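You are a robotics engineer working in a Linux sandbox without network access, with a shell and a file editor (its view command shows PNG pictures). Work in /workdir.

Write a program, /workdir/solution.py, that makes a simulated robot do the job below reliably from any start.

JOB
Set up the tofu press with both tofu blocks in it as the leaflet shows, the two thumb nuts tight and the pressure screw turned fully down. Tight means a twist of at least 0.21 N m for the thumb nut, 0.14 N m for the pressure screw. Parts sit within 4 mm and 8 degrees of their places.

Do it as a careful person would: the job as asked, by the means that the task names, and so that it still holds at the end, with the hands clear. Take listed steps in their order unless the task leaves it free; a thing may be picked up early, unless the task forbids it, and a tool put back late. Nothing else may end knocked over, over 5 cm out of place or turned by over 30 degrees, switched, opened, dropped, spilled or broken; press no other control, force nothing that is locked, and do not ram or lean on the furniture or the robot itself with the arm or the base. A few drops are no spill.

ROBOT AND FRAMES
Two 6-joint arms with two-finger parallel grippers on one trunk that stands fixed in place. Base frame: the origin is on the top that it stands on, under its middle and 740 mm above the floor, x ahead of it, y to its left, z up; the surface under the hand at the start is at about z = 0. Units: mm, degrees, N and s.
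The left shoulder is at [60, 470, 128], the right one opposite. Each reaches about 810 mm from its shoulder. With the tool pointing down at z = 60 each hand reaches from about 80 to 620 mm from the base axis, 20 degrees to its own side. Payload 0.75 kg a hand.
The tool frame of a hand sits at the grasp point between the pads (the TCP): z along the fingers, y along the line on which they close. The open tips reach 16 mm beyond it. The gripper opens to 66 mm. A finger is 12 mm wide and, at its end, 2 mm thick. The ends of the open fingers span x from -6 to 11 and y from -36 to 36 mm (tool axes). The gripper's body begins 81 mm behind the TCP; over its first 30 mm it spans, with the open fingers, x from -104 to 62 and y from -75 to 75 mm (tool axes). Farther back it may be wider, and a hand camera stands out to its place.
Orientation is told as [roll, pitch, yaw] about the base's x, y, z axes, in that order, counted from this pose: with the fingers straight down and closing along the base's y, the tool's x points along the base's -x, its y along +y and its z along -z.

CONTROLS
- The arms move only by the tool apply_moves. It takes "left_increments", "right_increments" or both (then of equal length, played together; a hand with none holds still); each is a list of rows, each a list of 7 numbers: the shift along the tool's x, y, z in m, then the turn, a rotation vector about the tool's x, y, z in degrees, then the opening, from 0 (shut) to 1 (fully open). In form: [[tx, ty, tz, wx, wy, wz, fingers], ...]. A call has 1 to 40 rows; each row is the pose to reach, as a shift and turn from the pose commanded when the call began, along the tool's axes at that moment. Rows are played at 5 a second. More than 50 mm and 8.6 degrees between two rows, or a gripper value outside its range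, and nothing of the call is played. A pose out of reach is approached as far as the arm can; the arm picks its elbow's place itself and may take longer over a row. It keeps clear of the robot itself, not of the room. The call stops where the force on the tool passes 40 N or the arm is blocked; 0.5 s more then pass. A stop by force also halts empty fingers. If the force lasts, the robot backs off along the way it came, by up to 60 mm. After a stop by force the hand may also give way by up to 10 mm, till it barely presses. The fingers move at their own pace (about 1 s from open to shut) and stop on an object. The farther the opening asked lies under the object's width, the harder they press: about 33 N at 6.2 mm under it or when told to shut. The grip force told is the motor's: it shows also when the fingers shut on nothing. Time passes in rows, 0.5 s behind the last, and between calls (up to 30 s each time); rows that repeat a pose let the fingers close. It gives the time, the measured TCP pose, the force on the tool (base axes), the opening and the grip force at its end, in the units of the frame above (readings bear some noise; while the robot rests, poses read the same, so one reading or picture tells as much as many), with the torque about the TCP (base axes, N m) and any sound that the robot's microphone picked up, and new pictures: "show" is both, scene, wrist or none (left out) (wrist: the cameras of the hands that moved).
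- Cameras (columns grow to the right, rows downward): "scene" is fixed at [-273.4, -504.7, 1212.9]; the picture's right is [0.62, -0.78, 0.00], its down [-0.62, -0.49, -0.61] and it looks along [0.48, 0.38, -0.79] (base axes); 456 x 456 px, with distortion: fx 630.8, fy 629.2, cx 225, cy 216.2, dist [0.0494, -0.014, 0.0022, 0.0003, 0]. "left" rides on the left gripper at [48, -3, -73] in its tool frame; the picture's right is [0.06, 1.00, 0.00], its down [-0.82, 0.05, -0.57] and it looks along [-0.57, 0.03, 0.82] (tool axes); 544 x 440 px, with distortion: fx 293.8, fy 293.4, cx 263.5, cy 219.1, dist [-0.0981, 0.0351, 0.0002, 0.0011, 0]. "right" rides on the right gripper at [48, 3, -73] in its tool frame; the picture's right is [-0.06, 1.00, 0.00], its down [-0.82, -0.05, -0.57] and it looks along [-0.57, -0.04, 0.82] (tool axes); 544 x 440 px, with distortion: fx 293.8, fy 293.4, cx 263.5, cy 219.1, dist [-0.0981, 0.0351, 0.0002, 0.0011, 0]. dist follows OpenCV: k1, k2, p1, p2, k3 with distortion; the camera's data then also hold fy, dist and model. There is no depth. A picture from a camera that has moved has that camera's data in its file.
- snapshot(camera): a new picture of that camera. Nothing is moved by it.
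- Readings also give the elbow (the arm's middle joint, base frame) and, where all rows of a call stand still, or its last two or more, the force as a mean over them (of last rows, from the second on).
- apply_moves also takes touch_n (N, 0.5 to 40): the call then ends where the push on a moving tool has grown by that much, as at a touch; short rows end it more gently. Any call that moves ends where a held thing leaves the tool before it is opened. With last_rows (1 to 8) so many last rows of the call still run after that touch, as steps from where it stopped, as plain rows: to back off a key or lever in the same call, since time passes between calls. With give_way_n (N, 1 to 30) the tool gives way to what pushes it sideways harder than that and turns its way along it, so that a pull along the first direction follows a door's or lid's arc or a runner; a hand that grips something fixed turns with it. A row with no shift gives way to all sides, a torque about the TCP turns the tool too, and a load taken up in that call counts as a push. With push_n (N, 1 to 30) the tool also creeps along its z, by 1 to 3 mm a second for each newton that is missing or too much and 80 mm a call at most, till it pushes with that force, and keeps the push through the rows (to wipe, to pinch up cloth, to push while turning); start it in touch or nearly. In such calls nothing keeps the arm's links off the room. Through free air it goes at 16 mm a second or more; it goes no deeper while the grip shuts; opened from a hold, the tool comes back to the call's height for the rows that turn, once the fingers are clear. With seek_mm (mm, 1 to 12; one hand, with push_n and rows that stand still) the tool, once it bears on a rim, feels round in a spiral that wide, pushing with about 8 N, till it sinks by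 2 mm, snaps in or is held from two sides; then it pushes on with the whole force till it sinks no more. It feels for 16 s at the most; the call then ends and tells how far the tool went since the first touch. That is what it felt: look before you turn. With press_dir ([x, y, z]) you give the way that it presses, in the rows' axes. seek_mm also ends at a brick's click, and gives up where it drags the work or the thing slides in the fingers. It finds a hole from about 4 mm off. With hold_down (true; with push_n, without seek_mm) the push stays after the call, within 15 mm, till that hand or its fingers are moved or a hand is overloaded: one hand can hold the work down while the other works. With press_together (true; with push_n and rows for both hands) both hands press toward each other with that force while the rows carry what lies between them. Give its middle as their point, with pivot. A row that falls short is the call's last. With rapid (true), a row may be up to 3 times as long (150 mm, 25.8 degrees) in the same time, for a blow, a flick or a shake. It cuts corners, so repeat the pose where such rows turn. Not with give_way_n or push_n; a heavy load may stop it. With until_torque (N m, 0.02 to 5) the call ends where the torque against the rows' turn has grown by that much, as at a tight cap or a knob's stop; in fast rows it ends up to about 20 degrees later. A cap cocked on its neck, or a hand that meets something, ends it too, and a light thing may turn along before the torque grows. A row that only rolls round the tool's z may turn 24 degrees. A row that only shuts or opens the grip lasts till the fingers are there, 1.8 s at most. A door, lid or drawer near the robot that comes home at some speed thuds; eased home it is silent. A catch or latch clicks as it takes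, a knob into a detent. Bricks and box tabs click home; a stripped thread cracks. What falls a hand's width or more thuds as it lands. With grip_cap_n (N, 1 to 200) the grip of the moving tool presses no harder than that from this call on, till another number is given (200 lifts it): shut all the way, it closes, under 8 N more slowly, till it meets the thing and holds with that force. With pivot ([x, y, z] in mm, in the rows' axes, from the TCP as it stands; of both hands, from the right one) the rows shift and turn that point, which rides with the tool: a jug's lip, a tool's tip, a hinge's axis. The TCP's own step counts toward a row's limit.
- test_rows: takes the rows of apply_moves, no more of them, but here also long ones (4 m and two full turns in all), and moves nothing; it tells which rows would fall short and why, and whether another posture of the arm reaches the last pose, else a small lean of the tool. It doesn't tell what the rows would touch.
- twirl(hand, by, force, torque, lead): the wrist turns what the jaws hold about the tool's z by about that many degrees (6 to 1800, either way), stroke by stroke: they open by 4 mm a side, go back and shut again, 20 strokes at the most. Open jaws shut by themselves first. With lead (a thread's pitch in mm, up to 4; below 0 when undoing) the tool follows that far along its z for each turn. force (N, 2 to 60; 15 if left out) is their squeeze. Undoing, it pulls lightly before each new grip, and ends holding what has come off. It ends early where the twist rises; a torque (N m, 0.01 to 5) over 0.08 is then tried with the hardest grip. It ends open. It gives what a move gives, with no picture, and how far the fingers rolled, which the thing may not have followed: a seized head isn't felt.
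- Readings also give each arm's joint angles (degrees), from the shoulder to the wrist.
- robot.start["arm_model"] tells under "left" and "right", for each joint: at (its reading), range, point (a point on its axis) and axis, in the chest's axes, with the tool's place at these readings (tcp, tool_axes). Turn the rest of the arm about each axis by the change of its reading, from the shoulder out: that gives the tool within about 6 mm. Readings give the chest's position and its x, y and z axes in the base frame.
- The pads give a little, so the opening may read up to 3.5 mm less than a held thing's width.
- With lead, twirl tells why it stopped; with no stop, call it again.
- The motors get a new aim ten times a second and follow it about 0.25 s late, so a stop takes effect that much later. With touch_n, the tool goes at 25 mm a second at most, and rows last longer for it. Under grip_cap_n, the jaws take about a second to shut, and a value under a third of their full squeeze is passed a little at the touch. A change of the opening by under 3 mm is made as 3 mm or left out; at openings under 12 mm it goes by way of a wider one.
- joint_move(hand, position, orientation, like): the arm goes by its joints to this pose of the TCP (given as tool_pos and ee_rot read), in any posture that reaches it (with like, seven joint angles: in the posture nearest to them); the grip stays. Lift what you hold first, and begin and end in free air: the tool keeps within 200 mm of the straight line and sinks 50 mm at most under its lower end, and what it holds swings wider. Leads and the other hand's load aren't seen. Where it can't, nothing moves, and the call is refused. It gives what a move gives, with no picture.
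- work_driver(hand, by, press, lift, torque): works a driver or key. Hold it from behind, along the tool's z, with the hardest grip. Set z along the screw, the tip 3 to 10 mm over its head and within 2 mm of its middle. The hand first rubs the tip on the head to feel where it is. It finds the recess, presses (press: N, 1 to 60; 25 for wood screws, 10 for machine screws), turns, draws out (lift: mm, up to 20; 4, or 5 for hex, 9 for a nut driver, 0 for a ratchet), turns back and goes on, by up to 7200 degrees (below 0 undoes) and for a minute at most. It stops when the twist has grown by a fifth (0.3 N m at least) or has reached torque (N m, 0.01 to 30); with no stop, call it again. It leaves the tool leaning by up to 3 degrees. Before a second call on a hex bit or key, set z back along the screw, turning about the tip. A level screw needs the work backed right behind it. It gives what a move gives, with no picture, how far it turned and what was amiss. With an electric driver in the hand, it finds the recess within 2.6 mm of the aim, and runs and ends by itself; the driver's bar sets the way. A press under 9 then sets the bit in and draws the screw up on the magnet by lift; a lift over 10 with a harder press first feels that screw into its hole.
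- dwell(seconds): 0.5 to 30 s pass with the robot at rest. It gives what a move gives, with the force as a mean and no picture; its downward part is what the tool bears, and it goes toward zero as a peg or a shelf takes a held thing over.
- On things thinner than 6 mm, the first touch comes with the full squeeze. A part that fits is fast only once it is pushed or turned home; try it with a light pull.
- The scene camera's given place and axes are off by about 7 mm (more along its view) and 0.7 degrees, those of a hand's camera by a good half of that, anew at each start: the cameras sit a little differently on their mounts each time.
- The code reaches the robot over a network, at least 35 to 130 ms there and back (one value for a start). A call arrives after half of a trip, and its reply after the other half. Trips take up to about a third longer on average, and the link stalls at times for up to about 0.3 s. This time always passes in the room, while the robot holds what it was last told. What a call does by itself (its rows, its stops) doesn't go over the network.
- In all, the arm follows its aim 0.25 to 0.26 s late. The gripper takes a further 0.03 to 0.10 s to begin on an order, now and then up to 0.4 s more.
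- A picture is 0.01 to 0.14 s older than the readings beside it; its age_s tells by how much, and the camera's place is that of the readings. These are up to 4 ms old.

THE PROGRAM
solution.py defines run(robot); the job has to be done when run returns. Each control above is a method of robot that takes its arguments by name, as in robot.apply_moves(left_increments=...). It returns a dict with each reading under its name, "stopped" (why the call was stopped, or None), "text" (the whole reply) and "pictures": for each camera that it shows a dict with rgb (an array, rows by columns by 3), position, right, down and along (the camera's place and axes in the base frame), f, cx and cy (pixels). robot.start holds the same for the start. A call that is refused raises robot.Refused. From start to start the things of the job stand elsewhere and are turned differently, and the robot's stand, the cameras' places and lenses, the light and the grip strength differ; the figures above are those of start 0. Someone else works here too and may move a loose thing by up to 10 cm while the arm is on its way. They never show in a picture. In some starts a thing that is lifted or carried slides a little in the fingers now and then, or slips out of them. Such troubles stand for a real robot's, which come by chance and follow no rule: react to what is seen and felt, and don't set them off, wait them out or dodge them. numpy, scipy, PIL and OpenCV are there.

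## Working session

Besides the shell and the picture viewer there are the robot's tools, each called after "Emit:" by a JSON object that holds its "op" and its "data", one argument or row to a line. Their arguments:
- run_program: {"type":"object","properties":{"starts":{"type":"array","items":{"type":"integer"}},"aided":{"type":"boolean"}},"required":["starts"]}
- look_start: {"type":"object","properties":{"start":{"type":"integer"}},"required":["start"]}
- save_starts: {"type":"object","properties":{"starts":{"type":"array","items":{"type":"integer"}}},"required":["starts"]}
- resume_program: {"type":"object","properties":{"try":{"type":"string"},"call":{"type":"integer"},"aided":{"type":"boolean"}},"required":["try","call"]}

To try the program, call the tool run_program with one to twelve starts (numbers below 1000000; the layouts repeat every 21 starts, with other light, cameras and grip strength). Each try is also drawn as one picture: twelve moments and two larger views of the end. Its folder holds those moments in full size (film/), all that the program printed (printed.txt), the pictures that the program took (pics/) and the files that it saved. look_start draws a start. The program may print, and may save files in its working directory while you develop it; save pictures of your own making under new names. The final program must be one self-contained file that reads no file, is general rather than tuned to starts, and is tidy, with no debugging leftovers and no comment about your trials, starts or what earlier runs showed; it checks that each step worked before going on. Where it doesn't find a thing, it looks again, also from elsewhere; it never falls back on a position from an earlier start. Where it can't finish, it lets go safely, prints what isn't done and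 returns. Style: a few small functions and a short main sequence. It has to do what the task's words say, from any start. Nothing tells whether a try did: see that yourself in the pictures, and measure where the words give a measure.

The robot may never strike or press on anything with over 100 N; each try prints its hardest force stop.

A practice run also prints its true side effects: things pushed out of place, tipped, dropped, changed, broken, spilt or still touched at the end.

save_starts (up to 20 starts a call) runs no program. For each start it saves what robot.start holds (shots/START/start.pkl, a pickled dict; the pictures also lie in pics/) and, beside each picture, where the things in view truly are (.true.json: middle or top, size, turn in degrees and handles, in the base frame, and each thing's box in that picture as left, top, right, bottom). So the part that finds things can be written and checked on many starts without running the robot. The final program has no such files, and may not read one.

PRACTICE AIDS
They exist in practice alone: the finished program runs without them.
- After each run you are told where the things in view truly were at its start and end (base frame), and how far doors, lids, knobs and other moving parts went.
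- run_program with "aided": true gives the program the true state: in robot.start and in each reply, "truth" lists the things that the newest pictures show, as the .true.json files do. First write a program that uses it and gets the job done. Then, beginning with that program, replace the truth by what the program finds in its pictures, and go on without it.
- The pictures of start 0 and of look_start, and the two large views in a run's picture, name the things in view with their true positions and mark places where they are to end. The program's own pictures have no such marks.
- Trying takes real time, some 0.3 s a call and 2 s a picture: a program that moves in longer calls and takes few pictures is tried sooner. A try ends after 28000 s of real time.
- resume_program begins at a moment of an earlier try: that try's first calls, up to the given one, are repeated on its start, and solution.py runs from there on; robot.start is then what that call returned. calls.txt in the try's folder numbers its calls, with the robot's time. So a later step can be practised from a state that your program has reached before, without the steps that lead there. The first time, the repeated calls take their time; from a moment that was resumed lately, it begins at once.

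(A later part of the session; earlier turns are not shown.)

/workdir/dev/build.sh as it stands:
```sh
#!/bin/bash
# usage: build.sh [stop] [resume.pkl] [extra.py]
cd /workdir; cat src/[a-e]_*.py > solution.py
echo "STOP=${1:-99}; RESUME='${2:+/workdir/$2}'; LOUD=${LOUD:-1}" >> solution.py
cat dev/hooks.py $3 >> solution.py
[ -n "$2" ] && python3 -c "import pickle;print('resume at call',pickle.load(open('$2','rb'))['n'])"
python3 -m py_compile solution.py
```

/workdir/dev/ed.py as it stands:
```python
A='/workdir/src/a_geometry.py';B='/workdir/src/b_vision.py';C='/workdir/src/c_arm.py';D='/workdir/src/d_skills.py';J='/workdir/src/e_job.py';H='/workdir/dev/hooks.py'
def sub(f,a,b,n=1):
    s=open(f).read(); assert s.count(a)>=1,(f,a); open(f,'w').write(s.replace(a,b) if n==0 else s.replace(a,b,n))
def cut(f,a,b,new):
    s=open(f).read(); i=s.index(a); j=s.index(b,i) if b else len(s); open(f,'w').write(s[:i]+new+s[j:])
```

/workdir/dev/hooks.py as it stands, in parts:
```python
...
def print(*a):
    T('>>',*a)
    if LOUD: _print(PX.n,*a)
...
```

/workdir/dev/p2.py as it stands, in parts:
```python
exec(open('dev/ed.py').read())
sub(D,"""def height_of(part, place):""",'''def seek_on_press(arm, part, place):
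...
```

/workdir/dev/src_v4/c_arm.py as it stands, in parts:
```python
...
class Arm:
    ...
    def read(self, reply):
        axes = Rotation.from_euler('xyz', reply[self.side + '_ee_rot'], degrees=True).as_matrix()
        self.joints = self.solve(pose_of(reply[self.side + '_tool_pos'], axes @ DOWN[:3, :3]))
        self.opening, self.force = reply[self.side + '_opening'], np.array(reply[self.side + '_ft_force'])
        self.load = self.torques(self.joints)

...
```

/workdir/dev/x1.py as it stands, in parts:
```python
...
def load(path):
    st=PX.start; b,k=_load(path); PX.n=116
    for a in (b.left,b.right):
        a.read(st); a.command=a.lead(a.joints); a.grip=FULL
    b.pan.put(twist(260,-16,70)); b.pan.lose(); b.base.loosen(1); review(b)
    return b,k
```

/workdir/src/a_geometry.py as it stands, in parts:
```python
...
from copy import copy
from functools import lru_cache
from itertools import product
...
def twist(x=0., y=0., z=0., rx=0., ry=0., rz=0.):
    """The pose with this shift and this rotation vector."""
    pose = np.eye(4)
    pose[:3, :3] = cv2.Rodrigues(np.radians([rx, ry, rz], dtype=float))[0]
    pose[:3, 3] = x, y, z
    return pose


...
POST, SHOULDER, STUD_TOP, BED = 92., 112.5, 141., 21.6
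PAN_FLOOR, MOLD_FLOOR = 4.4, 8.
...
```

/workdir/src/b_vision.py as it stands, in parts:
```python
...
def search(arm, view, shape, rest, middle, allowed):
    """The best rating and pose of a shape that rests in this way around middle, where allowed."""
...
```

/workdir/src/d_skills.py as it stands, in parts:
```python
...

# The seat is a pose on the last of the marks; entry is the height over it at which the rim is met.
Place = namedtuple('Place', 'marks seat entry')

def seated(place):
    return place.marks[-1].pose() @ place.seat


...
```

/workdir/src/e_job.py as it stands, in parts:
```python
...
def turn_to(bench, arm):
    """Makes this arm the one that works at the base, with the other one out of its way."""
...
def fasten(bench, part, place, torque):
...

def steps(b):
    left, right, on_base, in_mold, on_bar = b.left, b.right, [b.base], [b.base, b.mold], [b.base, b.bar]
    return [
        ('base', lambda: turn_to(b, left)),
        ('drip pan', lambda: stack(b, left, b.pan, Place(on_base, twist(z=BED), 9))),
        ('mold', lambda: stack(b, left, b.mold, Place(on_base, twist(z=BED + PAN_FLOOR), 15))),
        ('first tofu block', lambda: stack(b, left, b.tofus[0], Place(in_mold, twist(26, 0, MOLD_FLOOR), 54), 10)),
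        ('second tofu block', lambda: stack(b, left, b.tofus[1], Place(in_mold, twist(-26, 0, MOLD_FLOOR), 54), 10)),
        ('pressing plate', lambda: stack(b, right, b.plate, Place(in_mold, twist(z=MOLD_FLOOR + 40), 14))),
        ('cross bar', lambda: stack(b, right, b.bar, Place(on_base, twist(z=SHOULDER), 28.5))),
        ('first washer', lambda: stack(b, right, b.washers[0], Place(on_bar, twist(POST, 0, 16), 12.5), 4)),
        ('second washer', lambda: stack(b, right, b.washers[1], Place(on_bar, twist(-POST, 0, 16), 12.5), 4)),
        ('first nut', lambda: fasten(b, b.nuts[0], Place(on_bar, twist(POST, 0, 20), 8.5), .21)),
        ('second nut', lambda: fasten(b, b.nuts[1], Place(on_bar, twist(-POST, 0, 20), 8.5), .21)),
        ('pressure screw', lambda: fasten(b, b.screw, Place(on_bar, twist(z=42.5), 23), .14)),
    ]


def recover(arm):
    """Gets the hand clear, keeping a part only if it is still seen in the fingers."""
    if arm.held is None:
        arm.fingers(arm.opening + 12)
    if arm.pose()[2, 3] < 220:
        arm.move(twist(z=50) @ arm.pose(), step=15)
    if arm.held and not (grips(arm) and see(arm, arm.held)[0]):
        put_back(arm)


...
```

View /workdir/dev/m1.png

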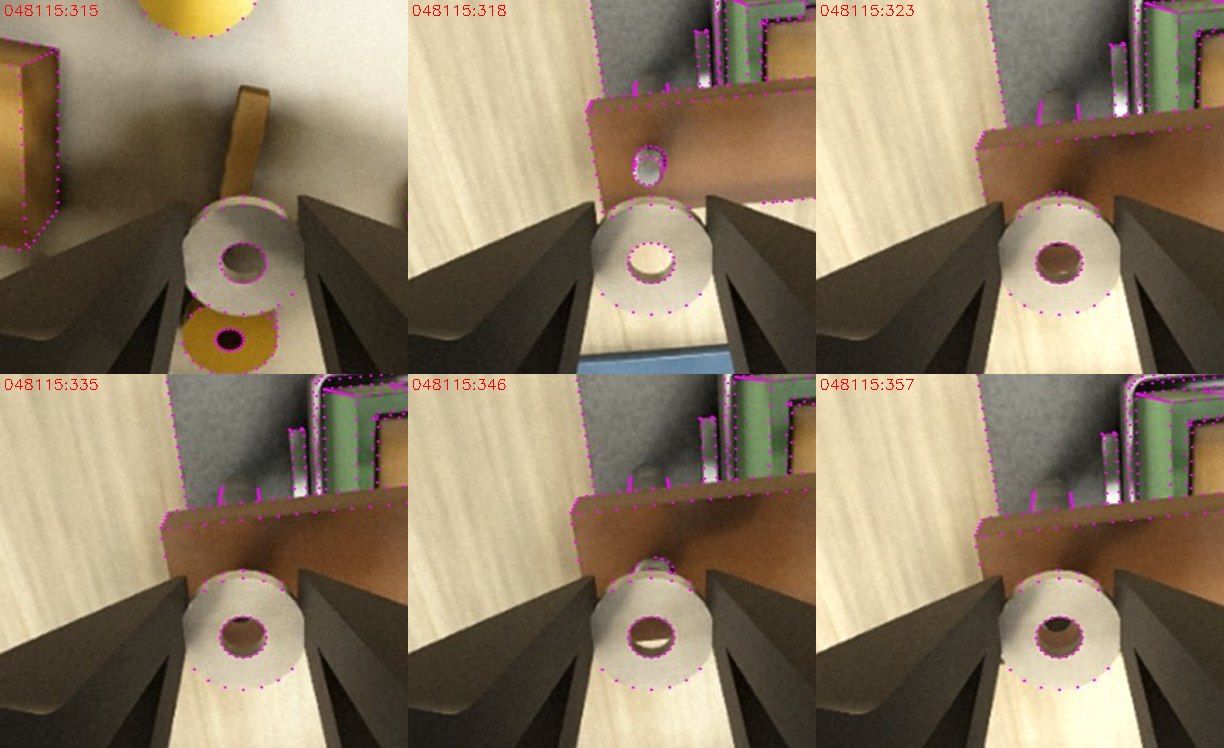

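```bash
cd /workdir; cat > dev/stud.py <<'E'
import pickle,sys,glob,re,numpy as np
inv=np.linalg.inv; A=[];B=[];N={}
for d in sorted(sum((glob.glob('/workdir/runs/%s_*'%r) for r in sys.argv[1:]),[])):
    T=open(d+'/trace.txt').read(); out=[]
    for st,body in re.findall(r'== step (\d+) [^\n]*\n(.*?)(?=\d+ >> == )',T,re.S):
        st=int(st)
        if st in (7,8,9,10): out.append('s%d:%d'%(st,len(re.findall(r'lowered (?:washer 18.5|thumb nut 14.5)',body))))
        if st in (7,8):
            m=re.search(r'(\d+) >> off washer',body)
            if not m: continue
            o=pickle.load(open(d+'/l%04d.pkl'%int(m[1]),'rb')); P=[(a,b) for a,b,c in o['parts']]
            base=dict(P)['base']; bar=dict(P)['cross bar']; s=92 if st==7 else -92
            ws=[b for a,b in P if a=='washer']; w=min(ws,key=lambda b:np.linalg.norm(b[:3,3]-(base@[s,0,128,1])[:3]))
            a=(inv(base)@w)[:2,3]-[s,0]; b=(inv(bar)@w)[:2,3]-[s,0]; A.append(a);B.append(b)
            out.append('base%s bar%s'%(a.round(1),b.round(1)))
    print(d[-12:],*out)
print(np.sqrt(np.mean(np.square(A),0)),np.sqrt(np.mean(np.square(B),0)),np.sqrt(np.mean(np.square((np.array(A)+B)/2),0)))
E
python3 dev/stud.py 045 046 048 | cut -c1-140
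```

```text
/045_start14 s7:1 base[-0.3 -0.2] bar[ 0.6 -1. ] s8:1 base[-0.5 -0.3] bar[ 0.3 -0.1] s9:1 s10:1
/045_start26 s7:1 base[-0.4 -0.4] bar[ 0.6 -0.9] s8:1 base[-0.7  0.3] bar[0.3 0.3] s9:1 s10:1
/045_start30 s7:1 base[-0.4 -0.8] bar[-0.3 -0.8] s8:1 base[-0.7 -0.1] bar[-0.6 -0.1] s9:1 s10:1
/045_start34 s7:1 base[ 0.6 -0.9] bar[ 0.8 -1.3] s8:1 base[-0.5 -0.2] bar[-0.3 -0.4] s9:1 s10:1
/045_start42 s7:1 base[ 0.  -0.6] bar[-0.4 -1.1] s8:1 base[0.2 0. ] bar[-0.2 -0.3] s9:1 s10:1
/045_start46 s7:2 base[-183.4   -0.2] bar[-0.1 -0.4] s8:1 base[ 0.6 -0.2] bar[183.9  -0.4] s9:1 s10:1
/045_start70 s7:1 base[-184.2   -0.2] bar[-0.1 -0.6] s8:1 base[-0.3 -0.3] bar[183.8  -0.6] s9:1 s10:1
/045_start74
/045_start90 s7:1 base[-184.4    0.6] bar[ 1.  -1.1] s8:1 base[-0.4  0.6] bar[185.   -1.1] s9:1 s10:1
/045_start94 s7:1 base[-183.6    0. ] bar[-0.  -0.3] s8:1 base[0.4 0. ] bar[184.   -0.2] s9:1 s10:1
046_start100 s7:2 base[-183.9   -0.5] bar[ 0.7 -0.3] s8:1 base[ 0.1 -0.4] bar[184.7  -0.3] s9:1 s10:1
046_start101 s7:4 base[ 0.9 -0. ] bar[ 0.6 -0.8] s8:1 base[ 0.1 -1. ] bar[-0.1 -1.2] s9:1 s10:1
046_start102 s7:1 base[-0.5 -0.4] bar[-0.4 -0.3] s8:1 base[-0.3 -0. ] bar[-0.1  0.5] s9:1 s10:1
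046_start103 s7:1 base[-183.5    0.2] bar[-0.7  0.1] s8:1 base[0.6 0.3] bar[1.832e+02 1.000e-01] s9:1 s10:1
046_start111 s7:1 base[-183.5    0.7] bar[ 0.3 -0.8] s8:1 base[0.5 0.8] bar[184.3  -0.9] s9:1 s10:1
/046_start42 s7:2 base[0.3 0.1] bar[ 0.3 -0.3] s8:1 base[-0.3 -0.5] bar[-0.3 -0.8] s9:1 s10:1
/046_start46 s7:1 base[-183.6   -0.3] bar[-0.6 -0.1] s8:1 base[ 0.5 -0.3] bar[ 1.834e+02 -1.000e-01] s9:1 s10:1
/046_start95 s7:1 base[-184.4    0.9] bar[-0.2 -0.9] s8:1 base[-0.2  0.9] bar[183.9  -0.9] s9:1 s10:1
/046_start96 s7:1 base[-183.5    0.3] bar[-0.5 -0.1] s8:1 base[0.5 0.4] bar[ 1.835e+02 -1.000e-01] s9:1 s10:1
/046_start99 s7:1 base[-183.4    0.3] bar[-0.5 -0.4] s8:1 base[0.6 0.4] bar[183.5  -0.4] s9:1 s10:1
048_start106
048_start107 s7:1 base[-0.4 -0. ] bar[-0.2 -0.3] s8:1 base[0.1 0.2] bar[ 0.6 -0.3] s9:1 s10:1
048_start108 s7:1 base[-183.7    0.2] bar[ 0.2 -0.3] s8:1 base[0.4 0.3] bar[184.2  -0.3] s9:1 s10:1
048_start110 s7:1 base[-1.837e+02 -1.000e-01] bar[-0.2 -0.2] s8:1 base[ 0.4 -0.1] bar[183.9  -0.2] s9:1 s10:1
048_start112 s7:1 base[-1.838e+02  1.000e-01] bar[-0.1 -0.2] s8:1 base[0.3 0.2] bar[183.9  -0.2] s9:1 s10:1
048_start113 s7:1 base[-183.5    0.2] bar[-0.7 -0.4] s8:1 base[0.5 0.2] bar[183.3  -0.4] s9:1 s10:1
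048_start114 s7:1 base[ 0.5 -0.5] bar[ 0.3 -1. ] s8:1 base[-0.7 -0.7] bar[-0.8 -0.6] s9:1 s10:1
048_start115 s7:4 base[-183.5    0.7] bar[-0.  -1.6] s8:1 base[0.5 0.8] bar[183.9  -1.6] s9:1 s10:1
048_start116 s7:1 base[-184.2   -0.4] bar[ 0.1 -0.3] s8:1 base[-0.2 -0.3] bar[184.1  -0.4] s9:1 s10:1
048_start117 s7:1 base[-1.841e+02  1.000e-01] bar[-0.3  0. ] s8:1 base[-0.1  0.1] bar[183.7   0. ] s9:1 s10:1
048_start118 s7:1 base[ 0.4 -0.6] bar[ 0.3 -0.6] s8:1 base[ 0.8 -0. ] bar[ 0.8 -0.3] s9:1 s10:1
048_start119 s7:2 base[-184.4   -0.2] bar[ 0.1 -0.6] s8:1 base[-0.4 -0.2] bar[184.1  -0.6] s9:1 s10:1
[103.43181459   0.43868196] [103.49084553   0.6350141 ] [73.22127738  0.38951752]
```

```bash
cd /workdir; cat > dev/p3.py <<'E'
exec(open('dev/ed.py').read())
sub(D,"""# The seat is a pose on the last of the marks; entry is the height over it at which the rim is met.
Place = namedtuple('Place', 'marks seat entry')""","""# Marks are the parts to steer by, the base first. The seat is a pose on the carrier;
# entry is the height over it at which the rim is met.
Place = namedtuple('Place', 'marks carrier seat entry')""")
sub(D,"place.marks[-1]","place.carrier",0)
sub(A,"from functools import lru_cache","from functools import lru_cache, partial")
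cut(J,"def steps(b):","def recover(",'''def steps(b):
    """The steps of the leaflet, each with its name."""
    on_base, in_mold = partial(Place, [b.base], b.base), partial(Place, [b.base, b.mold], b.mold)
    on_stud, on_bar = (partial(Place, [b.base, b.bar], carrier) for carrier in (b.base, b.bar))
    left, right = partial(stack, b, b.left), partial(stack, b, b.right)
    return [
        ('base', lambda: turn_to(b, b.left)),
        ('drip pan', lambda: left(b.pan, on_base(twist(z=BED), 9))),
        ('mold', lambda: left(b.mold, on_base(twist(z=BED + PAN_FLOOR), 15))),
        ('first tofu block', lambda: left(b.tofus[0], in_mold(twist(26, 0, MOLD_FLOOR), 54), 10)),
        ('second tofu block', lambda: left(b.tofus[1], in_mold(twist(-26, 0, MOLD_FLOOR), 54), 10)),
        ('pressing plate', lambda: right(b.plate, in_mold(twist(z=MOLD_FLOOR + 40), 14))),
        ('cross bar', lambda: right(b.bar, on_base(twist(z=SHOULDER), 28.5))),
        ('first washer', lambda: right(b.washers[0], on_stud(twist(POST, 0, SHOULDER + 16.6), 12.5), 4)),
        ('second washer', lambda: right(b.washers[1], on_stud(twist(-POST, 0, SHOULDER + 16.6), 12.5), 4)),
        ('first nut', lambda: fasten(b, b.nuts[0], on_bar(twist(POST, 0, 20), 8.5), .21)),
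        ('second nut', lambda: fasten(b, b.nuts[1], on_bar(twist(-POST, 0, 20), 8.5), .21)),
        ('pressure screw', lambda: fasten(b, b.screw, on_bar(twist(z=42.5), 23), .14)),
    ]


''')
E
python3 dev/p3.py; grep -h "off cross bar" runs/04[68]_*/trace.txt | cut -d' ' -f6- | tr -d '[]' | awk '{s+=$3;n++; printf "%s ",$3} END{print "mean",s/n}'; grep -n "best_way_round" -A12 src/d_skills.py | head -16
```

```text
1.2 1.1 1.3 1. 1. 1. 1.1 1.1 1.1 1.2 1. 1. 1.2 1.2 1.1 1.1 1.2 1.1 1.2 1. 1.2 mean 1.11429
304:def best_way_round(arm, place):
305-    """Turns the seat so that the hand has room and its camera faces the marks."""
306-    def penalty(tool):
307-        blind = max(apply(inv(tool), place.marks[0].pose()[:3, 3])[0], 0) / 15
308-        wound = max(arm.aim(tool)[5] + 20, 0) / 10 * (arm.held.shape in (NUT, SCREW))
309-        return blind + wound if tool[2, 2] < -.9 else 0
310-
311-    turns = ROUND if arm.held.shape in (WASHER, NUT, SCREW) else (0, 180)
312-    places = [place._replace(seat=place.seat @ twist(rz=turn)) for turn in turns]
313-    return best_of(arm, places, lambda one: over(arm, one, one.entry + 10), arm.opening, penalty=penalty)
314-
315-
316-def lower(arm, place, height, trims=0):
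--
345:    place = best_way_round(arm, place)
346-    for aside in (0, 0, 1.5, 1.5):
```

```bash
cd /workdir; LOUD=0 dev/build.sh; python3 -m pyflakes src/*.py 2>/dev/null | head -0; cat src/[a-e]_*.py > /tmp/s.py; python3 -m pyflakes /tmp/s.py
```

```text
python3.13: No module named pyflakes
```

Emit:
{"op": "run_program", "data": {
  "starts": [126,127,128,129,130,131,132,133,134,135,136,137],
  "aided": true
}}

```text
start 126: the program ran to its end; ended at 1213 s after 846 calls; force stops 0; side effects: none; picture: runs/051_start126/film.png
truly, at the start (base frame, mm): tofu press base middle [290.0, 47.0, 71.0], turned -14.0 degrees; drip pan middle [257.0, 359.0, 14.0], turned 81.0 degrees; tofu mold middle [366.0, 327.0, 35.0], turned -90.0 degrees; tofu block middle [461.0, 372.0, 24.0], turned -90.0 degrees; tofu block middle [471.0, 295.0, 24.0], turned -139.0 degrees; pressing plate middle [263.0, -250.0, 19.0], turned -90.0 degrees; cross bar middle [333.0, -250.0, 12.0], turned -90.0 degrees; nylon washer middle [431.0, -180.0, 15.0], turned -90.0 degrees; nylon washer middle [431.0, -240.0, 15.0], turned -90.0 degrees; thumb nut middle [497.0, -170.0, 12.0], turned 57.0 degrees; thumb nut middle [385.0, -218.0, 12.0], turned 11.0 degrees; pressure screw middle [513.0, -337.0, 24.0], turned 29.0 degrees; beige prep tray middle [366.0, -250.0, 15.0], turned -90.0 degrees; blue prep tray middle [358.0, 317.0, 6.0], turned -90.0 degrees; tofu press leaflet middle [641.0, -15.0, 133.0], turned -91.0 degrees
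truly, at the end (base frame, mm): tofu press base middle [248.0, -21.0, 71.0], turned -8.0 degrees; drip pan middle [248.0, -22.0, 32.0], turned -9.0 degrees; tofu mold middle [248.0, -22.0, 57.0], turned -9.0 degrees; tofu block middle [272.0, -26.0, 54.0], turned 171.0 degrees; tofu block middle [223.0, -17.0, 54.0], turned -9.0 degrees; pressing plate middle [248.0, -22.0, 89.0], turned -8.0 degrees; cross bar middle [248.0, -21.0, 120.0], turned 171.0 degrees; thumb nut middle [339.0, -34.0, 140.0], turned 36.0 degrees; thumb nut middle [157.0, -7.0, 140.0], turned 49.0 degrees; pressure screw middle [248.0, -21.0, 133.0], turned 159.0 degrees; napkin middle [322.0, 564.0, 17.0], its own corners [[263.0, 627.0, 1.0], [244.0, 487.0, 1.0], [401.0, 498.0, 1.0], [384.0, 644.0, 1.0]], 25% lying open; blue prep tray middle [358.0, 317.0, 6.0], turned -90.0 degrees; beige prep tray middle [366.0, -250.0, 15.0], turned -90.0 degrees
last step 11 pressure screw calls 846

start 127: the program ran to its end; ended at 1356 s after 915 calls; force stops 0; side effects: none; picture: runs/051_start127/film.png
truly, at the start (base frame, mm): tofu press base middle [340.0, 75.0, 71.0], turned -12.0 degrees; drip pan middle [264.0, 399.0, 14.0], turned -94.0 degrees; tofu mold middle [366.0, 416.0, 35.0], turned -94.0 degrees; tofu block middle [355.0, 303.0, 24.0], turned 139.0 degrees; tofu block middle [458.0, 341.0, 24.0], turned -94.0 degrees; pressing plate middle [250.0, -147.0, 19.0], turned -78.0 degrees; cross bar middle [326.0, -201.0, 12.0], turned -89.0 degrees; nylon washer middle [423.0, -129.0, 15.0], turned -89.0 degrees; nylon washer middle [424.0, -189.0, 15.0], turned -89.0 degrees; thumb nut middle [377.0, -181.0, 12.0], turned 116.0 degrees; thumb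 nut middle [275.0, -237.0, 12.0], turned 100.0 degrees; pressure screw middle [386.0, -313.0, 24.0], turned -99.0 degrees; beige prep tray middle [359.0, -200.0, 15.0], turned -89.0 degrees; blue prep tray middle [358.0, 383.0, 6.0], turned -94.0 degrees; tofu press leaflet middle [643.0, 184.0, 133.0], turned -88.0 degrees
truly, at the end (base frame, mm): tofu press base middle [232.0, -17.0, 71.0], turned -2.0 degrees; drip pan middle [232.0, -17.0, 32.0], turned 178.0 degrees; tofu mold middle [232.0, -17.0, 57.0], turned -2.0 degrees; tofu block middle [258.0, -17.0, 54.0], turned -2.0 degrees; tofu block middle [207.0, -17.0, 54.0], turned -2.0 degrees; pressing plate middle [232.0, -17.0, 89.0], turned -2.0 degrees; cross bar middle [231.0, -16.0, 120.0], turned 177.0 degrees; thumb nut middle [324.0, -21.0, 140.0], turned -136.0 degrees; thumb nut middle [140.0, -13.0, 140.0], turned 120.0 degrees; pressure screw middle [231.0, -16.0, 133.0], turned -22.0 degrees; blue prep tray middle [358.0, 383.0, 6.0], turned -94.0 degrees; napkin middle [322.0, 614.0, 17.0], its own corners [[263.0, 677.0, 1.0], [244.0, 537.0, 1.0], [401.0, 548.0, 1.0], [384.0, 694.0, 1.0]], 25% lying open; beige prep tray middle [359.0, -206.0, 15.0], turned -89.0 degrees
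last step 11 pressure screw calls 915

start 128: the program ran to its end; ended at 1246 s after 861 calls; force stops 0; side effects: none; picture: runs/051_start128/film.png
truly, at the start (base frame, mm): tofu press base middle [315.0, -2.0, 71.0], turned -175.0 degrees; drip pan middle [248.0, 300.0, 14.0], turned -82.0 degrees; tofu mold middle [360.0, 274.0, 35.0], turned 103.0 degrees; tofu block middle [419.0, 397.0, 24.0], turned 7.0 degrees; tofu block middle [450.0, 283.0, 24.0], turned -82.0 degrees; pressing plate middle [258.0, -239.0, 19.0], turned -93.0 degrees; cross bar middle [328.0, -242.0, 12.0], turned -93.0 degrees; nylon washer middle [429.0, -177.0, 15.0], turned -93.0 degrees; nylon washer middle [426.0, -237.0, 15.0], turned -93.0 degrees; thumb nut middle [417.0, -348.0, 12.0], turned -172.0 degrees; thumb nut middle [479.0, -240.0, 12.0], turned -93.0 degrees; pressure screw middle [472.0, -305.0, 24.0], turned -136.0 degrees; beige prep tray middle [361.0, -244.0, 15.0], turned -93.0 degrees; blue prep tray middle [343.0, 303.0, 6.0], turned -82.0 degrees; tofu press leaflet middle [649.0, 92.0, 133.0], turned -90.0 degrees
truly, at the end (base frame, mm): tofu press base middle [248.0, -28.0, 71.0], turned 172.0 degrees; drip pan middle [248.0, -29.0, 32.0], turned -8.0 degrees; tofu mold middle [248.0, -28.0, 57.0], turned 171.0 degrees; tofu block middle [221.0, -24.0, 54.0], turned -9.0 degrees; tofu block middle [274.0, -32.0, 54.0], turned 171.0 degrees; pressing plate middle [248.0, -27.0, 89.0], turned -8.0 degrees; cross bar middle [247.0, -28.0, 120.0], turned 172.0 degrees; nylon washer middle [338.0, -41.0, 130.0], turned -14.0 degrees; thumb nut middle [339.0, -41.0, 140.0], turned -14.0 degrees; thumb nut middle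 [157.0, -15.0, 140.0], turned -126.0 degrees; pressure screw middle [247.0, -28.0, 133.0], turned -51.0 degrees; napkin middle [322.0, 564.0, 17.0], its own corners [[263.0, 627.0, 1.0], [244.0, 487.0, 1.0], [401.0, 498.0, 1.0], [384.0, 644.0, 1.0]], 25% lying open; blue prep tray middle [343.0, 303.0, 6.0], turned -82.0 degrees; beige prep tray middle [361.0, -244.0, 15.0], turned -93.0 degrees
last step 11 pressure screw calls 861

start 129: the program ran to its end; ended at 1390 s after 942 calls; force stops 1, the hardest at 40 N; side effects: none; picture: runs/051_start129/film.png
truly, at the start (base frame, mm): tofu press base middle [328.0, 19.0, 71.0], turned 115.0 degrees; drip pan middle [268.0, 310.0, 14.0], turned 89.0 degrees; tofu mold middle [374.0, 310.0, 35.0], turned -90.0 degrees; tofu block middle [469.0, 355.0, 24.0], turned -90.0 degrees; tofu block middle [438.0, 216.0, 24.0], turned -90.0 degrees; pressing plate middle [258.0, -286.0, 19.0], turned -93.0 degrees; cross bar middle [327.0, -290.0, 12.0], turned -93.0 degrees; nylon washer middle [429.0, -225.0, 15.0], turned -93.0 degrees; nylon washer middle [426.0, -285.0, 15.0], turned -93.0 degrees; thumb nut middle [497.0, -213.0, 12.0], turned 131.0 degrees; pressure screw middle [517.0, -275.0, 20.0], turned -176.0 degrees; blue prep tray middle [366.0, 300.0, 6.0], turned -90.0 degrees; beige prep tray middle [360.0, -291.0, 15.0], turned -93.0 degrees; tofu press leaflet middle [648.0, -23.0, 133.0], turned -90.0 degrees; napkin middle [322.0, 514.0, 17.0], its own corners [[263.0, 577.0, 1.0], [244.0, 437.0, 1.0], [401.0, 448.0, 1.0], [384.0, 594.0, 1.0]], 25% lying open
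truly, at the end (base frame, mm): tofu press base middle [246.0, -20.0, 71.0], turned 173.0 degrees; drip pan middle [246.0, -21.0, 32.0], turned 173.0 degrees; tofu mold middle [246.0, -20.0, 57.0], turned -7.0 degrees; tofu block middle [220.0, -17.0, 54.0], turned -7.0 degrees; tofu block middle [271.0, -23.0, 54.0], turned 173.0 degrees; pressing plate middle [245.0, -21.0, 89.0], turned -7.0 degrees; cross bar middle [246.0, -20.0, 120.0], turned 173.0 degrees; thumb nut middle [337.0, -31.0, 140.0], turned 116.0 degrees; thumb nut middle [155.0, -9.0, 140.0], turned 56.0 degrees; pressure screw middle [246.0, -20.0, 133.0], turned -73.0 degrees; napkin middle [322.0, 514.0, 17.0], its own corners [[263.0, 577.0, 1.0], [244.0, 437.0, 1.0], [401.0, 448.0, 1.0], [384.0, 594.0, 1.0]], 25% lying open; blue prep tray middle [366.0, 300.0, 6.0], turned -90.0 degrees; beige prep tray middle [360.0, -292.0, 15.0], turned -93.0 degrees
last step 11 pressure screw calls 942

start 130: the program ran to its end; ended at 1278 s after 897 calls; force stops 0; side effects: none; picture: runs/051_start130/film.png
truly, at the start (base frame, mm): tofu press base middle [324.0, 9.0, 71.0], turned -61.0 degrees; drip pan middle [221.0, 310.0, 14.0], turned -90.0 degrees; tofu mold middle [324.0, 310.0, 35.0], turned -90.0 degrees; tofu block middle [419.0, 355.0, 24.0], turned -90.0 degrees; tofu block middle [418.0, 226.0, 24.0], turned -28.0 degrees; pressing plate middle [213.0, -300.0, 19.0], turned -90.0 degrees; cross bar middle [283.0, -300.0, 12.0], turned -90.0 degrees; nylon washer middle [381.0, -230.0, 15.0], turned -90.0 degrees; nylon washer middle [381.0, -290.0, 15.0], turned -90.0 degrees; thumb nut middle [341.0, -397.0, 12.0], turned 35.0 degrees; thumb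 nut middle [433.0, -253.0, 12.0], turned -44.0 degrees; pressure screw middle [437.0, -357.0, 24.0], turned 73.0 degrees; tofu press leaflet middle [587.0, 45.0, 133.0], turned -90.0 degrees; beige prep tray middle [316.0, -300.0, 15.0], turned -90.0 degrees; blue prep tray middle [316.0, 300.0, 6.0], turned -90.0 degrees
truly, at the end (base frame, mm): tofu press base middle [230.0, -18.0, 71.0], turned -8.0 degrees; drip pan middle [229.0, -18.0, 32.0], turned -8.0 degrees; tofu mold middle [230.0, -18.0, 57.0], turned -8.0 degrees; tofu block middle [204.0, -15.0, 54.0], turned -8.0 degrees; tofu block middle [255.0, -24.0, 54.0], turned 172.0 degrees; pressing plate middle [231.0, -18.0, 89.0], turned -8.0 degrees; cross bar middle [230.0, -17.0, 120.0], turned 172.0 degrees; thumb nut middle [321.0, -30.0, 140.0], turned 108.0 degrees; thumb nut middle [139.0, -5.0, 140.0], turned -4.0 degrees; pressure screw middle [230.0, -17.0, 133.0], turned -97.0 degrees; napkin middle [272.0, 514.0, 17.0], its own corners [[213.0, 577.0, 1.0], [194.0, 437.0, 1.0], [351.0, 448.0, 1.0], [334.0, 594.0, 1.0]], 25% lying open; blue prep tray middle [316.0, 300.0, 6.0], turned -90.0 degrees; beige prep tray middle [316.0, -300.0, 15.0], turned -90.0 degrees
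last step 11 pressure screw calls 897

start 131: the program ran to its end; ended at 1199 s after 836 calls; force stops 0; side effects: none; picture: runs/051_start131/film.png
truly, at the start (base frame, mm): tofu press base middle [340.0, 13.0, 71.0], turned 3.0 degrees; drip pan middle [271.0, 360.0, 14.0], turned -90.0 degrees; tofu mold middle [374.0, 360.0, 35.0], turned -90.0 degrees; tofu block middle [476.0, 360.0, 24.0], turned 60.0 degrees; pressing plate middle [257.0, -237.0, 19.0], turned -94.0 degrees; cross bar middle [326.0, -242.0, 12.0], turned -94.0 degrees; nylon washer middle [429.0, -180.0, 15.0], turned -94.0 degrees; nylon washer middle [425.0, -239.0, 15.0], turned -94.0 degrees; thumb nut middle [485.0, -326.0, 12.0], turned 56.0 degrees; thumb nut middle [478.0, -243.0, 12.0], turned -94.0 degrees; pressure screw middle [264.0, -133.0, 24.0], turned 29.0 degrees; beige prep tray middle [359.0, -245.0, 15.0], turned -94.0 degrees; blue prep tray middle [366.0, 350.0, 6.0], turned -90.0 degrees; tofu press leaflet middle [649.0, 54.0, 133.0], turned -89.0 degrees
truly, at the end (base frame, mm): tofu press base middle [237.0, -23.0, 71.0], turned -7.0 degrees; drip pan middle [237.0, -23.0, 32.0], turned -7.0 degrees; tofu mold middle [238.0, -24.0, 57.0], turned -7.0 degrees; tofu block middle [264.0, -26.0, 54.0], turned -7.0 degrees; tofu block middle [212.0, -20.0, 54.0], turned -7.0 degrees; pressing plate middle [238.0, -23.0, 89.0], turned -7.0 degrees; cross bar middle [238.0, -23.0, 120.0], turned 173.0 degrees; nylon washer middle [146.0, -13.0, 130.0], turned -41.0 degrees; thumb nut middle [146.0, -13.0, 140.0], turned 139.0 degrees; pressure screw middle [238.0, -23.0, 133.0], turned -76.0 degrees; blue prep tray middle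 [366.0, 350.0, 6.0], turned -90.0 degrees; napkin middle [322.0, 564.0, 17.0], its own corners [[263.0, 627.0, 1.0], [244.0, 487.0, 1.0], [401.0, 498.0, 1.0], [384.0, 644.0, 1.0]], 25% lying open; beige prep tray middle [359.0, -245.0, 15.0], turned -94.0 degrees; bamboo peg middle [247.0, 825.0, 52.0], turned -90.0 degrees
last step 11 pressure screw calls 836

start 132: the program ran to its end; ended at 1279 s after 874 calls; force stops 0; side effects: none; picture: runs/051_start132/film.png
truly, at the start (base frame, mm): tofu press base middle [330.0, -4.0, 71.0], turned -20.0 degrees; drip pan middle [271.0, 360.0, 14.0], turned -90.0 degrees; tofu mold middle [374.0, 360.0, 35.0], turned -90.0 degrees; tofu block middle [455.0, 370.0, 24.0], turned 9.0 degrees; tofu block middle [476.0, 277.0, 24.0], turned -105.0 degrees; pressing plate middle [258.0, -254.0, 19.0], turned -87.0 degrees; cross bar middle [328.0, -251.0, 12.0], turned -87.0 degrees; nylon washer middle [423.0, -177.0, 15.0], turned -87.0 degrees; nylon washer middle [425.0, -237.0, 15.0], turned -87.0 degrees; thumb nut middle [475.0, -175.0, 12.0], turned -87.0 degrees; thumb nut middle [469.0, -254.0, 12.0], turned 92.0 degrees; pressure screw middle [563.0, -227.0, 14.0], turned 137.0 degrees; beige prep tray middle [361.0, -250.0, 15.0], turned -87.0 degrees; tofu press leaflet middle [636.0, 63.0, 133.0], turned -90.0 degrees; blue prep tray middle [366.0, 350.0, 6.0], turned -90.0 degrees
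truly, at the end (base frame, mm): tofu press base middle [241.0, -21.0, 71.0], turned -8.0 degrees; drip pan middle [240.0, -21.0, 32.0], turned -9.0 degrees; tofu mold middle [241.0, -20.0, 57.0], turned -9.0 degrees; tofu block middle [266.0, -24.0, 54.0], turned -9.0 degrees; tofu block middle [215.0, -16.0, 54.0], turned -8.0 degrees; pressing plate middle [241.0, -19.0, 89.0], turned -9.0 degrees; cross bar middle [240.0, -20.0, 120.0], turned 171.0 degrees; nylon washer middle [331.0, -34.0, 130.0], turned -10.0 degrees; nylon washer middle [150.0, -7.0, 130.0], turned -24.0 degrees; thumb nut middle [332.0, -34.0, 140.0], turned -107.0 degrees; thumb nut middle [150.0, -7.0, 140.0], turned 45.0 degrees; pressure screw middle [240.0, -20.0, 133.0], turned 166.0 degrees; blue prep tray middle [366.0, 350.0, 6.0], turned -90.0 degrees; napkin middle [322.0, 564.0, 17.0], its own corners [[263.0, 627.0, 1.0], [244.0, 487.0, 1.0], [401.0, 498.0, 1.0], [384.0, 644.0, 1.0]], 25% lying open; beige prep tray middle [361.0, -250.0, 15.0], turned -88.0 degrees
last step 11 pressure screw calls 874

start 133: the program ran to its end; ended at 1269 s after 905 calls; force stops 0; side effects: none; picture: runs/051_start133/film.png
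truly, at the start (base frame, mm): tofu press base middle [382.0, 43.0, 71.0], turned -174.0 degrees; drip pan middle [247.0, 294.0, 14.0], turned -94.0 degrees; tofu mold middle [350.0, 287.0, 35.0], turned -94.0 degrees; tofu block middle [432.0, 325.0, 24.0], turned -103.0 degrees; tofu block middle [442.0, 236.0, 24.0], turned -94.0 degrees; pressing plate middle [256.0, -310.0, 19.0], turned -91.0 degrees; cross bar middle [326.0, -311.0, 12.0], turned -91.0 degrees; nylon washer middle [425.0, -243.0, 15.0], turned -91.0 degrees; nylon washer middle [424.0, -303.0, 15.0], turned -91.0 degrees; thumb nut middle [494.0, -380.0, 12.0], turned 142.0 degrees; thumb nut middle [279.0, -209.0, 12.0], turned -1.0 degrees; pressure screw middle [379.0, -248.0, 24.0], turned -3.0 degrees; blue prep tray middle [341.0, 278.0, 6.0], turned -94.0 degrees; beige prep tray middle [359.0, -312.0, 15.0], turned -91.0 degrees; tofu press leaflet middle [634.0, 133.0, 133.0], turned -93.0 degrees; napkin middle [322.0, 514.0, 17.0], its own corners [[263.0, 577.0, 1.0], [244.0, 437.0, 1.0], [401.0, 448.0, 1.0], [384.0, 594.0, 1.0]], 25% lying open
truly, at the end (base frame, mm): tofu press base middle [245.0, -24.0, 71.0], turned 173.0 degrees; drip pan middle [244.0, -24.0, 32.0], turned -6.0 degrees; tofu mold middle [244.0, -23.0, 57.0], turned -7.0 degrees; tofu block middle [269.0, -27.0, 54.0], turned 173.0 degrees; tofu block middle [218.0, -21.0, 54.0], turned -7.0 degrees; pressing plate middle [244.0, -24.0, 89.0], turned -7.0 degrees; cross bar middle [245.0, -24.0, 120.0], turned 173.0 degrees; thumb nut middle [336.0, -35.0, 140.0], turned -157.0 degrees; thumb nut middle [153.0, -13.0, 140.0], turned 27.0 degrees; pressure screw middle [245.0, -24.0, 133.0], turned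 -153.0 degrees; napkin middle [322.0, 514.0, 17.0], its own corners [[263.0, 577.0, 1.0], [244.0, 437.0, 1.0], [401.0, 448.0, 1.0], [384.0, 594.0, 1.0]], 25% lying open; beige prep tray middle [359.0, -312.0, 15.0], turned -91.0 degrees; blue prep tray middle [341.0, 278.0, 6.0], turned -94.0 degrees; bamboo peg middle [247.0, 775.0, 52.0], turned -90.0 degrees; bamboo peg middle [203.0, 775.0, 52.0], turned -90.0 degrees; chopstick cup middle [336.0, 798.0, 50.0], turned -90.0 degrees
last step 11 pressure screw calls 905

start 134: the program ran to its end; ended at 1187 s after 804 calls; force stops 0; side effects: none; picture: runs/051_start134/film.png
truly, at the start (base frame, mm): tofu press base middle [341.0, 9.0, 71.0], turned -36.0 degrees; drip pan middle [246.0, 295.0, 14.0], turned -87.0 degrees; tofu mold middle [348.0, 300.0, 35.0], turned -87.0 degrees; tofu block middle [441.0, 349.0, 24.0], turned -87.0 degrees; tofu block middle [445.0, 260.0, 24.0], turned -87.0 degrees; pressing plate middle [264.0, -259.0, 19.0], turned -120.0 degrees; cross bar middle [357.0, -308.0, 12.0], turned 85.0 degrees; nylon washer middle [424.0, -236.0, 15.0], turned -96.0 degrees; nylon washer middle [417.0, -296.0, 15.0], turned -96.0 degrees; thumb nut middle [476.0, -242.0, 12.0], turned -96.0 degrees; thumb nut middle [463.0, -398.0, 12.0], turned 111.0 degrees; pressure screw middle [262.0, -381.0, 24.0], turned -106.0 degrees; beige prep tray middle [352.0, -299.0, 15.0], turned -96.0 degrees; blue prep tray middle [341.0, 290.0, 6.0], turned -87.0 degrees; tofu press leaflet middle [644.0, -20.0, 133.0], turned -90.0 degrees
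truly, at the end (base frame, mm): tofu press base middle [237.0, -29.0, 71.0], turned -7.0 degrees; drip pan middle [237.0, -29.0, 32.0], turned -7.0 degrees; tofu mold middle [237.0, -27.0, 57.0], turned -7.0 degrees; tofu block middle [212.0, -24.0, 54.0], turned -7.0 degrees; tofu block middle [263.0, -31.0, 54.0], turned 173.0 degrees; pressing plate middle [238.0, -28.0, 89.0], turned -6.0 degrees; cross bar middle [237.0, -29.0, 120.0], turned -7.0 degrees; thumb nut middle [328.0, -39.0, 140.0], turned -133.0 degrees; thumb nut middle [146.0, -18.0, 140.0], turned 176.0 degrees; pressure screw middle [237.0, -29.0, 133.0], turned -85.0 degrees; napkin middle [322.0, 514.0, 17.0], its own corners [[263.0, 577.0, 1.0], [244.0, 437.0, 1.0], [401.0, 448.0, 1.0], [384.0, 594.0, 1.0]], 25% lying open; blue prep tray middle [341.0, 290.0, 6.0], turned -87.0 degrees; beige prep tray middle [352.0, -299.0, 15.0], turned -96.0 degrees
last step 11 pressure screw calls 804

start 135: the program ran to its end; ended at 1191 s after 825 calls; force stops 0; side effects: none; picture: runs/051_start135/film.png
truly, at the start (base frame, mm): tofu press base middle [309.0, -8.0, 71.0], turned -119.0 degrees; drip pan middle [245.0, 270.0, 14.0], turned -89.0 degrees; tofu mold middle [348.0, 271.0, 35.0], turned -89.0 degrees; tofu block middle [442.0, 336.0, 24.0], turned 55.0 degrees; tofu block middle [401.0, 173.0, 24.0], turned -88.0 degrees; pressing plate middle [261.0, -335.0, 19.0], turned -88.0 degrees; cross bar middle [331.0, -332.0, 12.0], turned -88.0 degrees; nylon washer middle [426.0, -259.0, 15.0], turned -88.0 degrees; nylon washer middle [428.0, -319.0, 15.0], turned -88.0 degrees; thumb nut middle [479.0, -257.0, 12.0], turned -88.0 degrees; pressure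 screw middle [268.0, -249.0, 18.0], turned -70.0 degrees; beige prep tray middle [364.0, -331.0, 15.0], turned -88.0 degrees; blue prep tray middle [340.0, 261.0, 6.0], turned -89.0 degrees; tofu press leaflet middle [642.0, -1.0, 133.0], turned -91.0 degrees
truly, at the end (base frame, mm): tofu press base middle [240.0, -24.0, 71.0], turned 176.0 degrees; drip pan middle [239.0, -24.0, 32.0], turned -5.0 degrees; tofu mold middle [239.0, -24.0, 57.0], turned -4.0 degrees; tofu block middle [213.0, -22.0, 54.0], turned 175.0 degrees; tofu block middle [264.0, -26.0, 54.0], turned 175.0 degrees; pressing plate middle [240.0, -24.0, 89.0], turned -4.0 degrees; cross bar middle [240.0, -23.0, 120.0], turned 176.0 degrees; thumb nut middle [331.0, -31.0, 140.0], turned -123.0 degrees; thumb nut middle [148.0, -16.0, 140.0], turned -131.0 degrees; pressure screw middle [240.0, -23.0, 133.0], turned 180.0 degrees; napkin middle [322.0, 514.0, 17.0], its own corners [[263.0, 577.0, 1.0], [244.0, 437.0, 1.0], [401.0, 448.0, 1.0], [384.0, 594.0, 1.0]], 25% lying open; beige prep tray middle [364.0, -331.0, 15.0], turned -88.0 degrees; blue prep tray middle [340.0, 261.0, 6.0], turned -89.0 degrees
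last step 11 pressure screw calls 825

start 136: the program ran to its end; ended at 1321 s after 861 calls; force stops 0; side effects: none; picture: runs/051_start136/film.png
truly, at the start (base frame, mm): tofu press base middle [323.0, 48.0, 71.0], turned 174.0 degrees; drip pan middle [253.0, 296.0, 14.0], turned -91.0 degrees; tofu mold middle [356.0, 295.0, 35.0], turned -91.0 degrees; tofu block middle [451.0, 339.0, 24.0], turned -91.0 degrees; tofu block middle [437.0, 259.0, 24.0], turned -6.0 degrees; pressing plate middle [256.0, -295.0, 19.0], turned -93.0 degrees; cross bar middle [326.0, -298.0, 12.0], turned -93.0 degrees; nylon washer middle [427.0, -233.0, 15.0], turned -93.0 degrees; nylon washer middle [424.0, -293.0, 15.0], turned -93.0 degrees; thumb nut middle [475.0, -289.0, 12.0], turned -9.0 degrees; thumb nut middle [378.0, -309.0, 12.0], turned 117.0 degrees; pressure screw middle [424.0, -422.0, 30.0], turned 109.0 degrees; beige prep tray middle [359.0, -300.0, 15.0], turned -93.0 degrees; blue prep tray middle [348.0, 285.0, 6.0], turned -91.0 degrees; tofu press leaflet middle [640.0, 23.0, 133.0], turned -88.0 degrees
truly, at the end (base frame, mm): tofu press base middle [254.0, -23.0, 71.0], turned 175.0 degrees; drip pan middle [254.0, -24.0, 32.0], turned -5.0 degrees; tofu mold middle [254.0, -23.0, 57.0], turned -5.0 degrees; tofu block middle [228.0, -19.0, 54.0], turned -5.0 degrees; tofu block middle [281.0, -26.0, 54.0], turned 175.0 degrees; pressing plate middle [254.0, -24.0, 89.0], turned -5.0 degrees; cross bar middle [254.0, -23.0, 120.0], turned 175.0 degrees; nylon washer middle [346.0, -32.0, 130.0], turned -15.0 degrees; nylon washer middle [163.0, -16.0, 130.0], turned -37.0 degrees; thumb nut middle [163.0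, -15.0, 140.0], turned -32.0 degrees; thumb nut middle [346.0, -31.0, 140.0], turned -151.0 degrees; pressure screw middle [254.0, -23.0, 133.0], turned -164.0 degrees; napkin middle [322.0, 514.0, 17.0], its own corners [[263.0, 577.0, 1.0], [244.0, 437.0, 1.0], [401.0, 448.0, 1.0], [384.0, 594.0, 1.0]], 25% lying open; blue prep tray middle [348.0, 285.0, 6.0], turned -91.0 degrees; beige prep tray middle [359.0, -300.0, 15.0], turned -93.0 degrees; bamboo peg middle [247.0, 775.0, 52.0], turned -90.0 degrees
last step 11 pressure screw calls 861

start 137: the program ran to its end; ended at 1466 s after 970 calls; force stops 0; side effects: none; picture: runs/051_start137/film.png
truly, at the start (base frame, mm): tofu press base middle [341.0, -15.0, 71.0], turned -40.0 degrees; drip pan middle [262.0, 309.0, 14.0], turned -94.0 degrees; tofu mold middle [364.0, 301.0, 35.0], turned -94.0 degrees; tofu block middle [481.0, 349.0, 24.0], turned 179.0 degrees; tofu block middle [456.0, 249.0, 24.0], turned -94.0 degrees; pressing plate middle [263.0, -300.0, 19.0], turned -90.0 degrees; cross bar middle [343.0, -293.0, 12.0], turned -88.0 degrees; nylon washer middle [431.0, -230.0, 15.0], turned -90.0 degrees; nylon washer middle [431.0, -290.0, 15.0], turned -90.0 degrees; thumb nut middle [230.0, -392.0, 12.0], turned -138.0 degrees; thumb nut middle [494.0, -400.0, 12.0], turned -51.0 degrees; pressure screw middle [404.0, -358.0, 33.0], turned -124.0 degrees; beige prep tray middle [366.0, -300.0, 15.0], turned -90.0 degrees; tofu press leaflet middle [643.0, -32.0, 133.0], turned -89.0 degrees; blue prep tray middle [355.0, 292.0, 6.0], turned -94.0 degrees
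truly, at the end (base frame, mm): tofu press base middle [230.0, -27.0, 71.0], turned -8.0 degrees; drip pan middle [230.0, -28.0, 32.0], turned -8.0 degrees; tofu mold middle [231.0, -26.0, 57.0], turned -8.0 degrees; tofu block middle [255.0, -30.0, 54.0], turned 171.0 degrees; tofu block middle [206.0, -23.0, 54.0], turned -9.0 degrees; pressing plate middle [231.0, -26.0, 89.0], turned -8.0 degrees; cross bar middle [230.0, -27.0, 120.0], turned 172.0 degrees; thumb nut middle [139.0, -15.0, 140.0], turned -89.0 degrees; thumb nut middle [322.0, -40.0, 140.0], turned 1.0 degrees; pressure screw middle [230.0, -27.0, 133.0], turned 18.0 degrees; napkin middle [322.0, 514.0, 17.0], its own corners [[263.0, 577.0, 1.0], [244.0, 437.0, 1.0], [401.0, 448.0, 1.0], [384.0, 594.0, 1.0]], 25% lying open; blue prep tray middle [355.0, 292.0, 6.0], turned -94.0 degrees; beige prep tray middle [366.0, -300.0, 15.0], turned -90.0 degrees; chopstick cup middle [336.0, 798.0, 50.0], turned -90.0 degrees
last step 11 pressure screw calls 970
```

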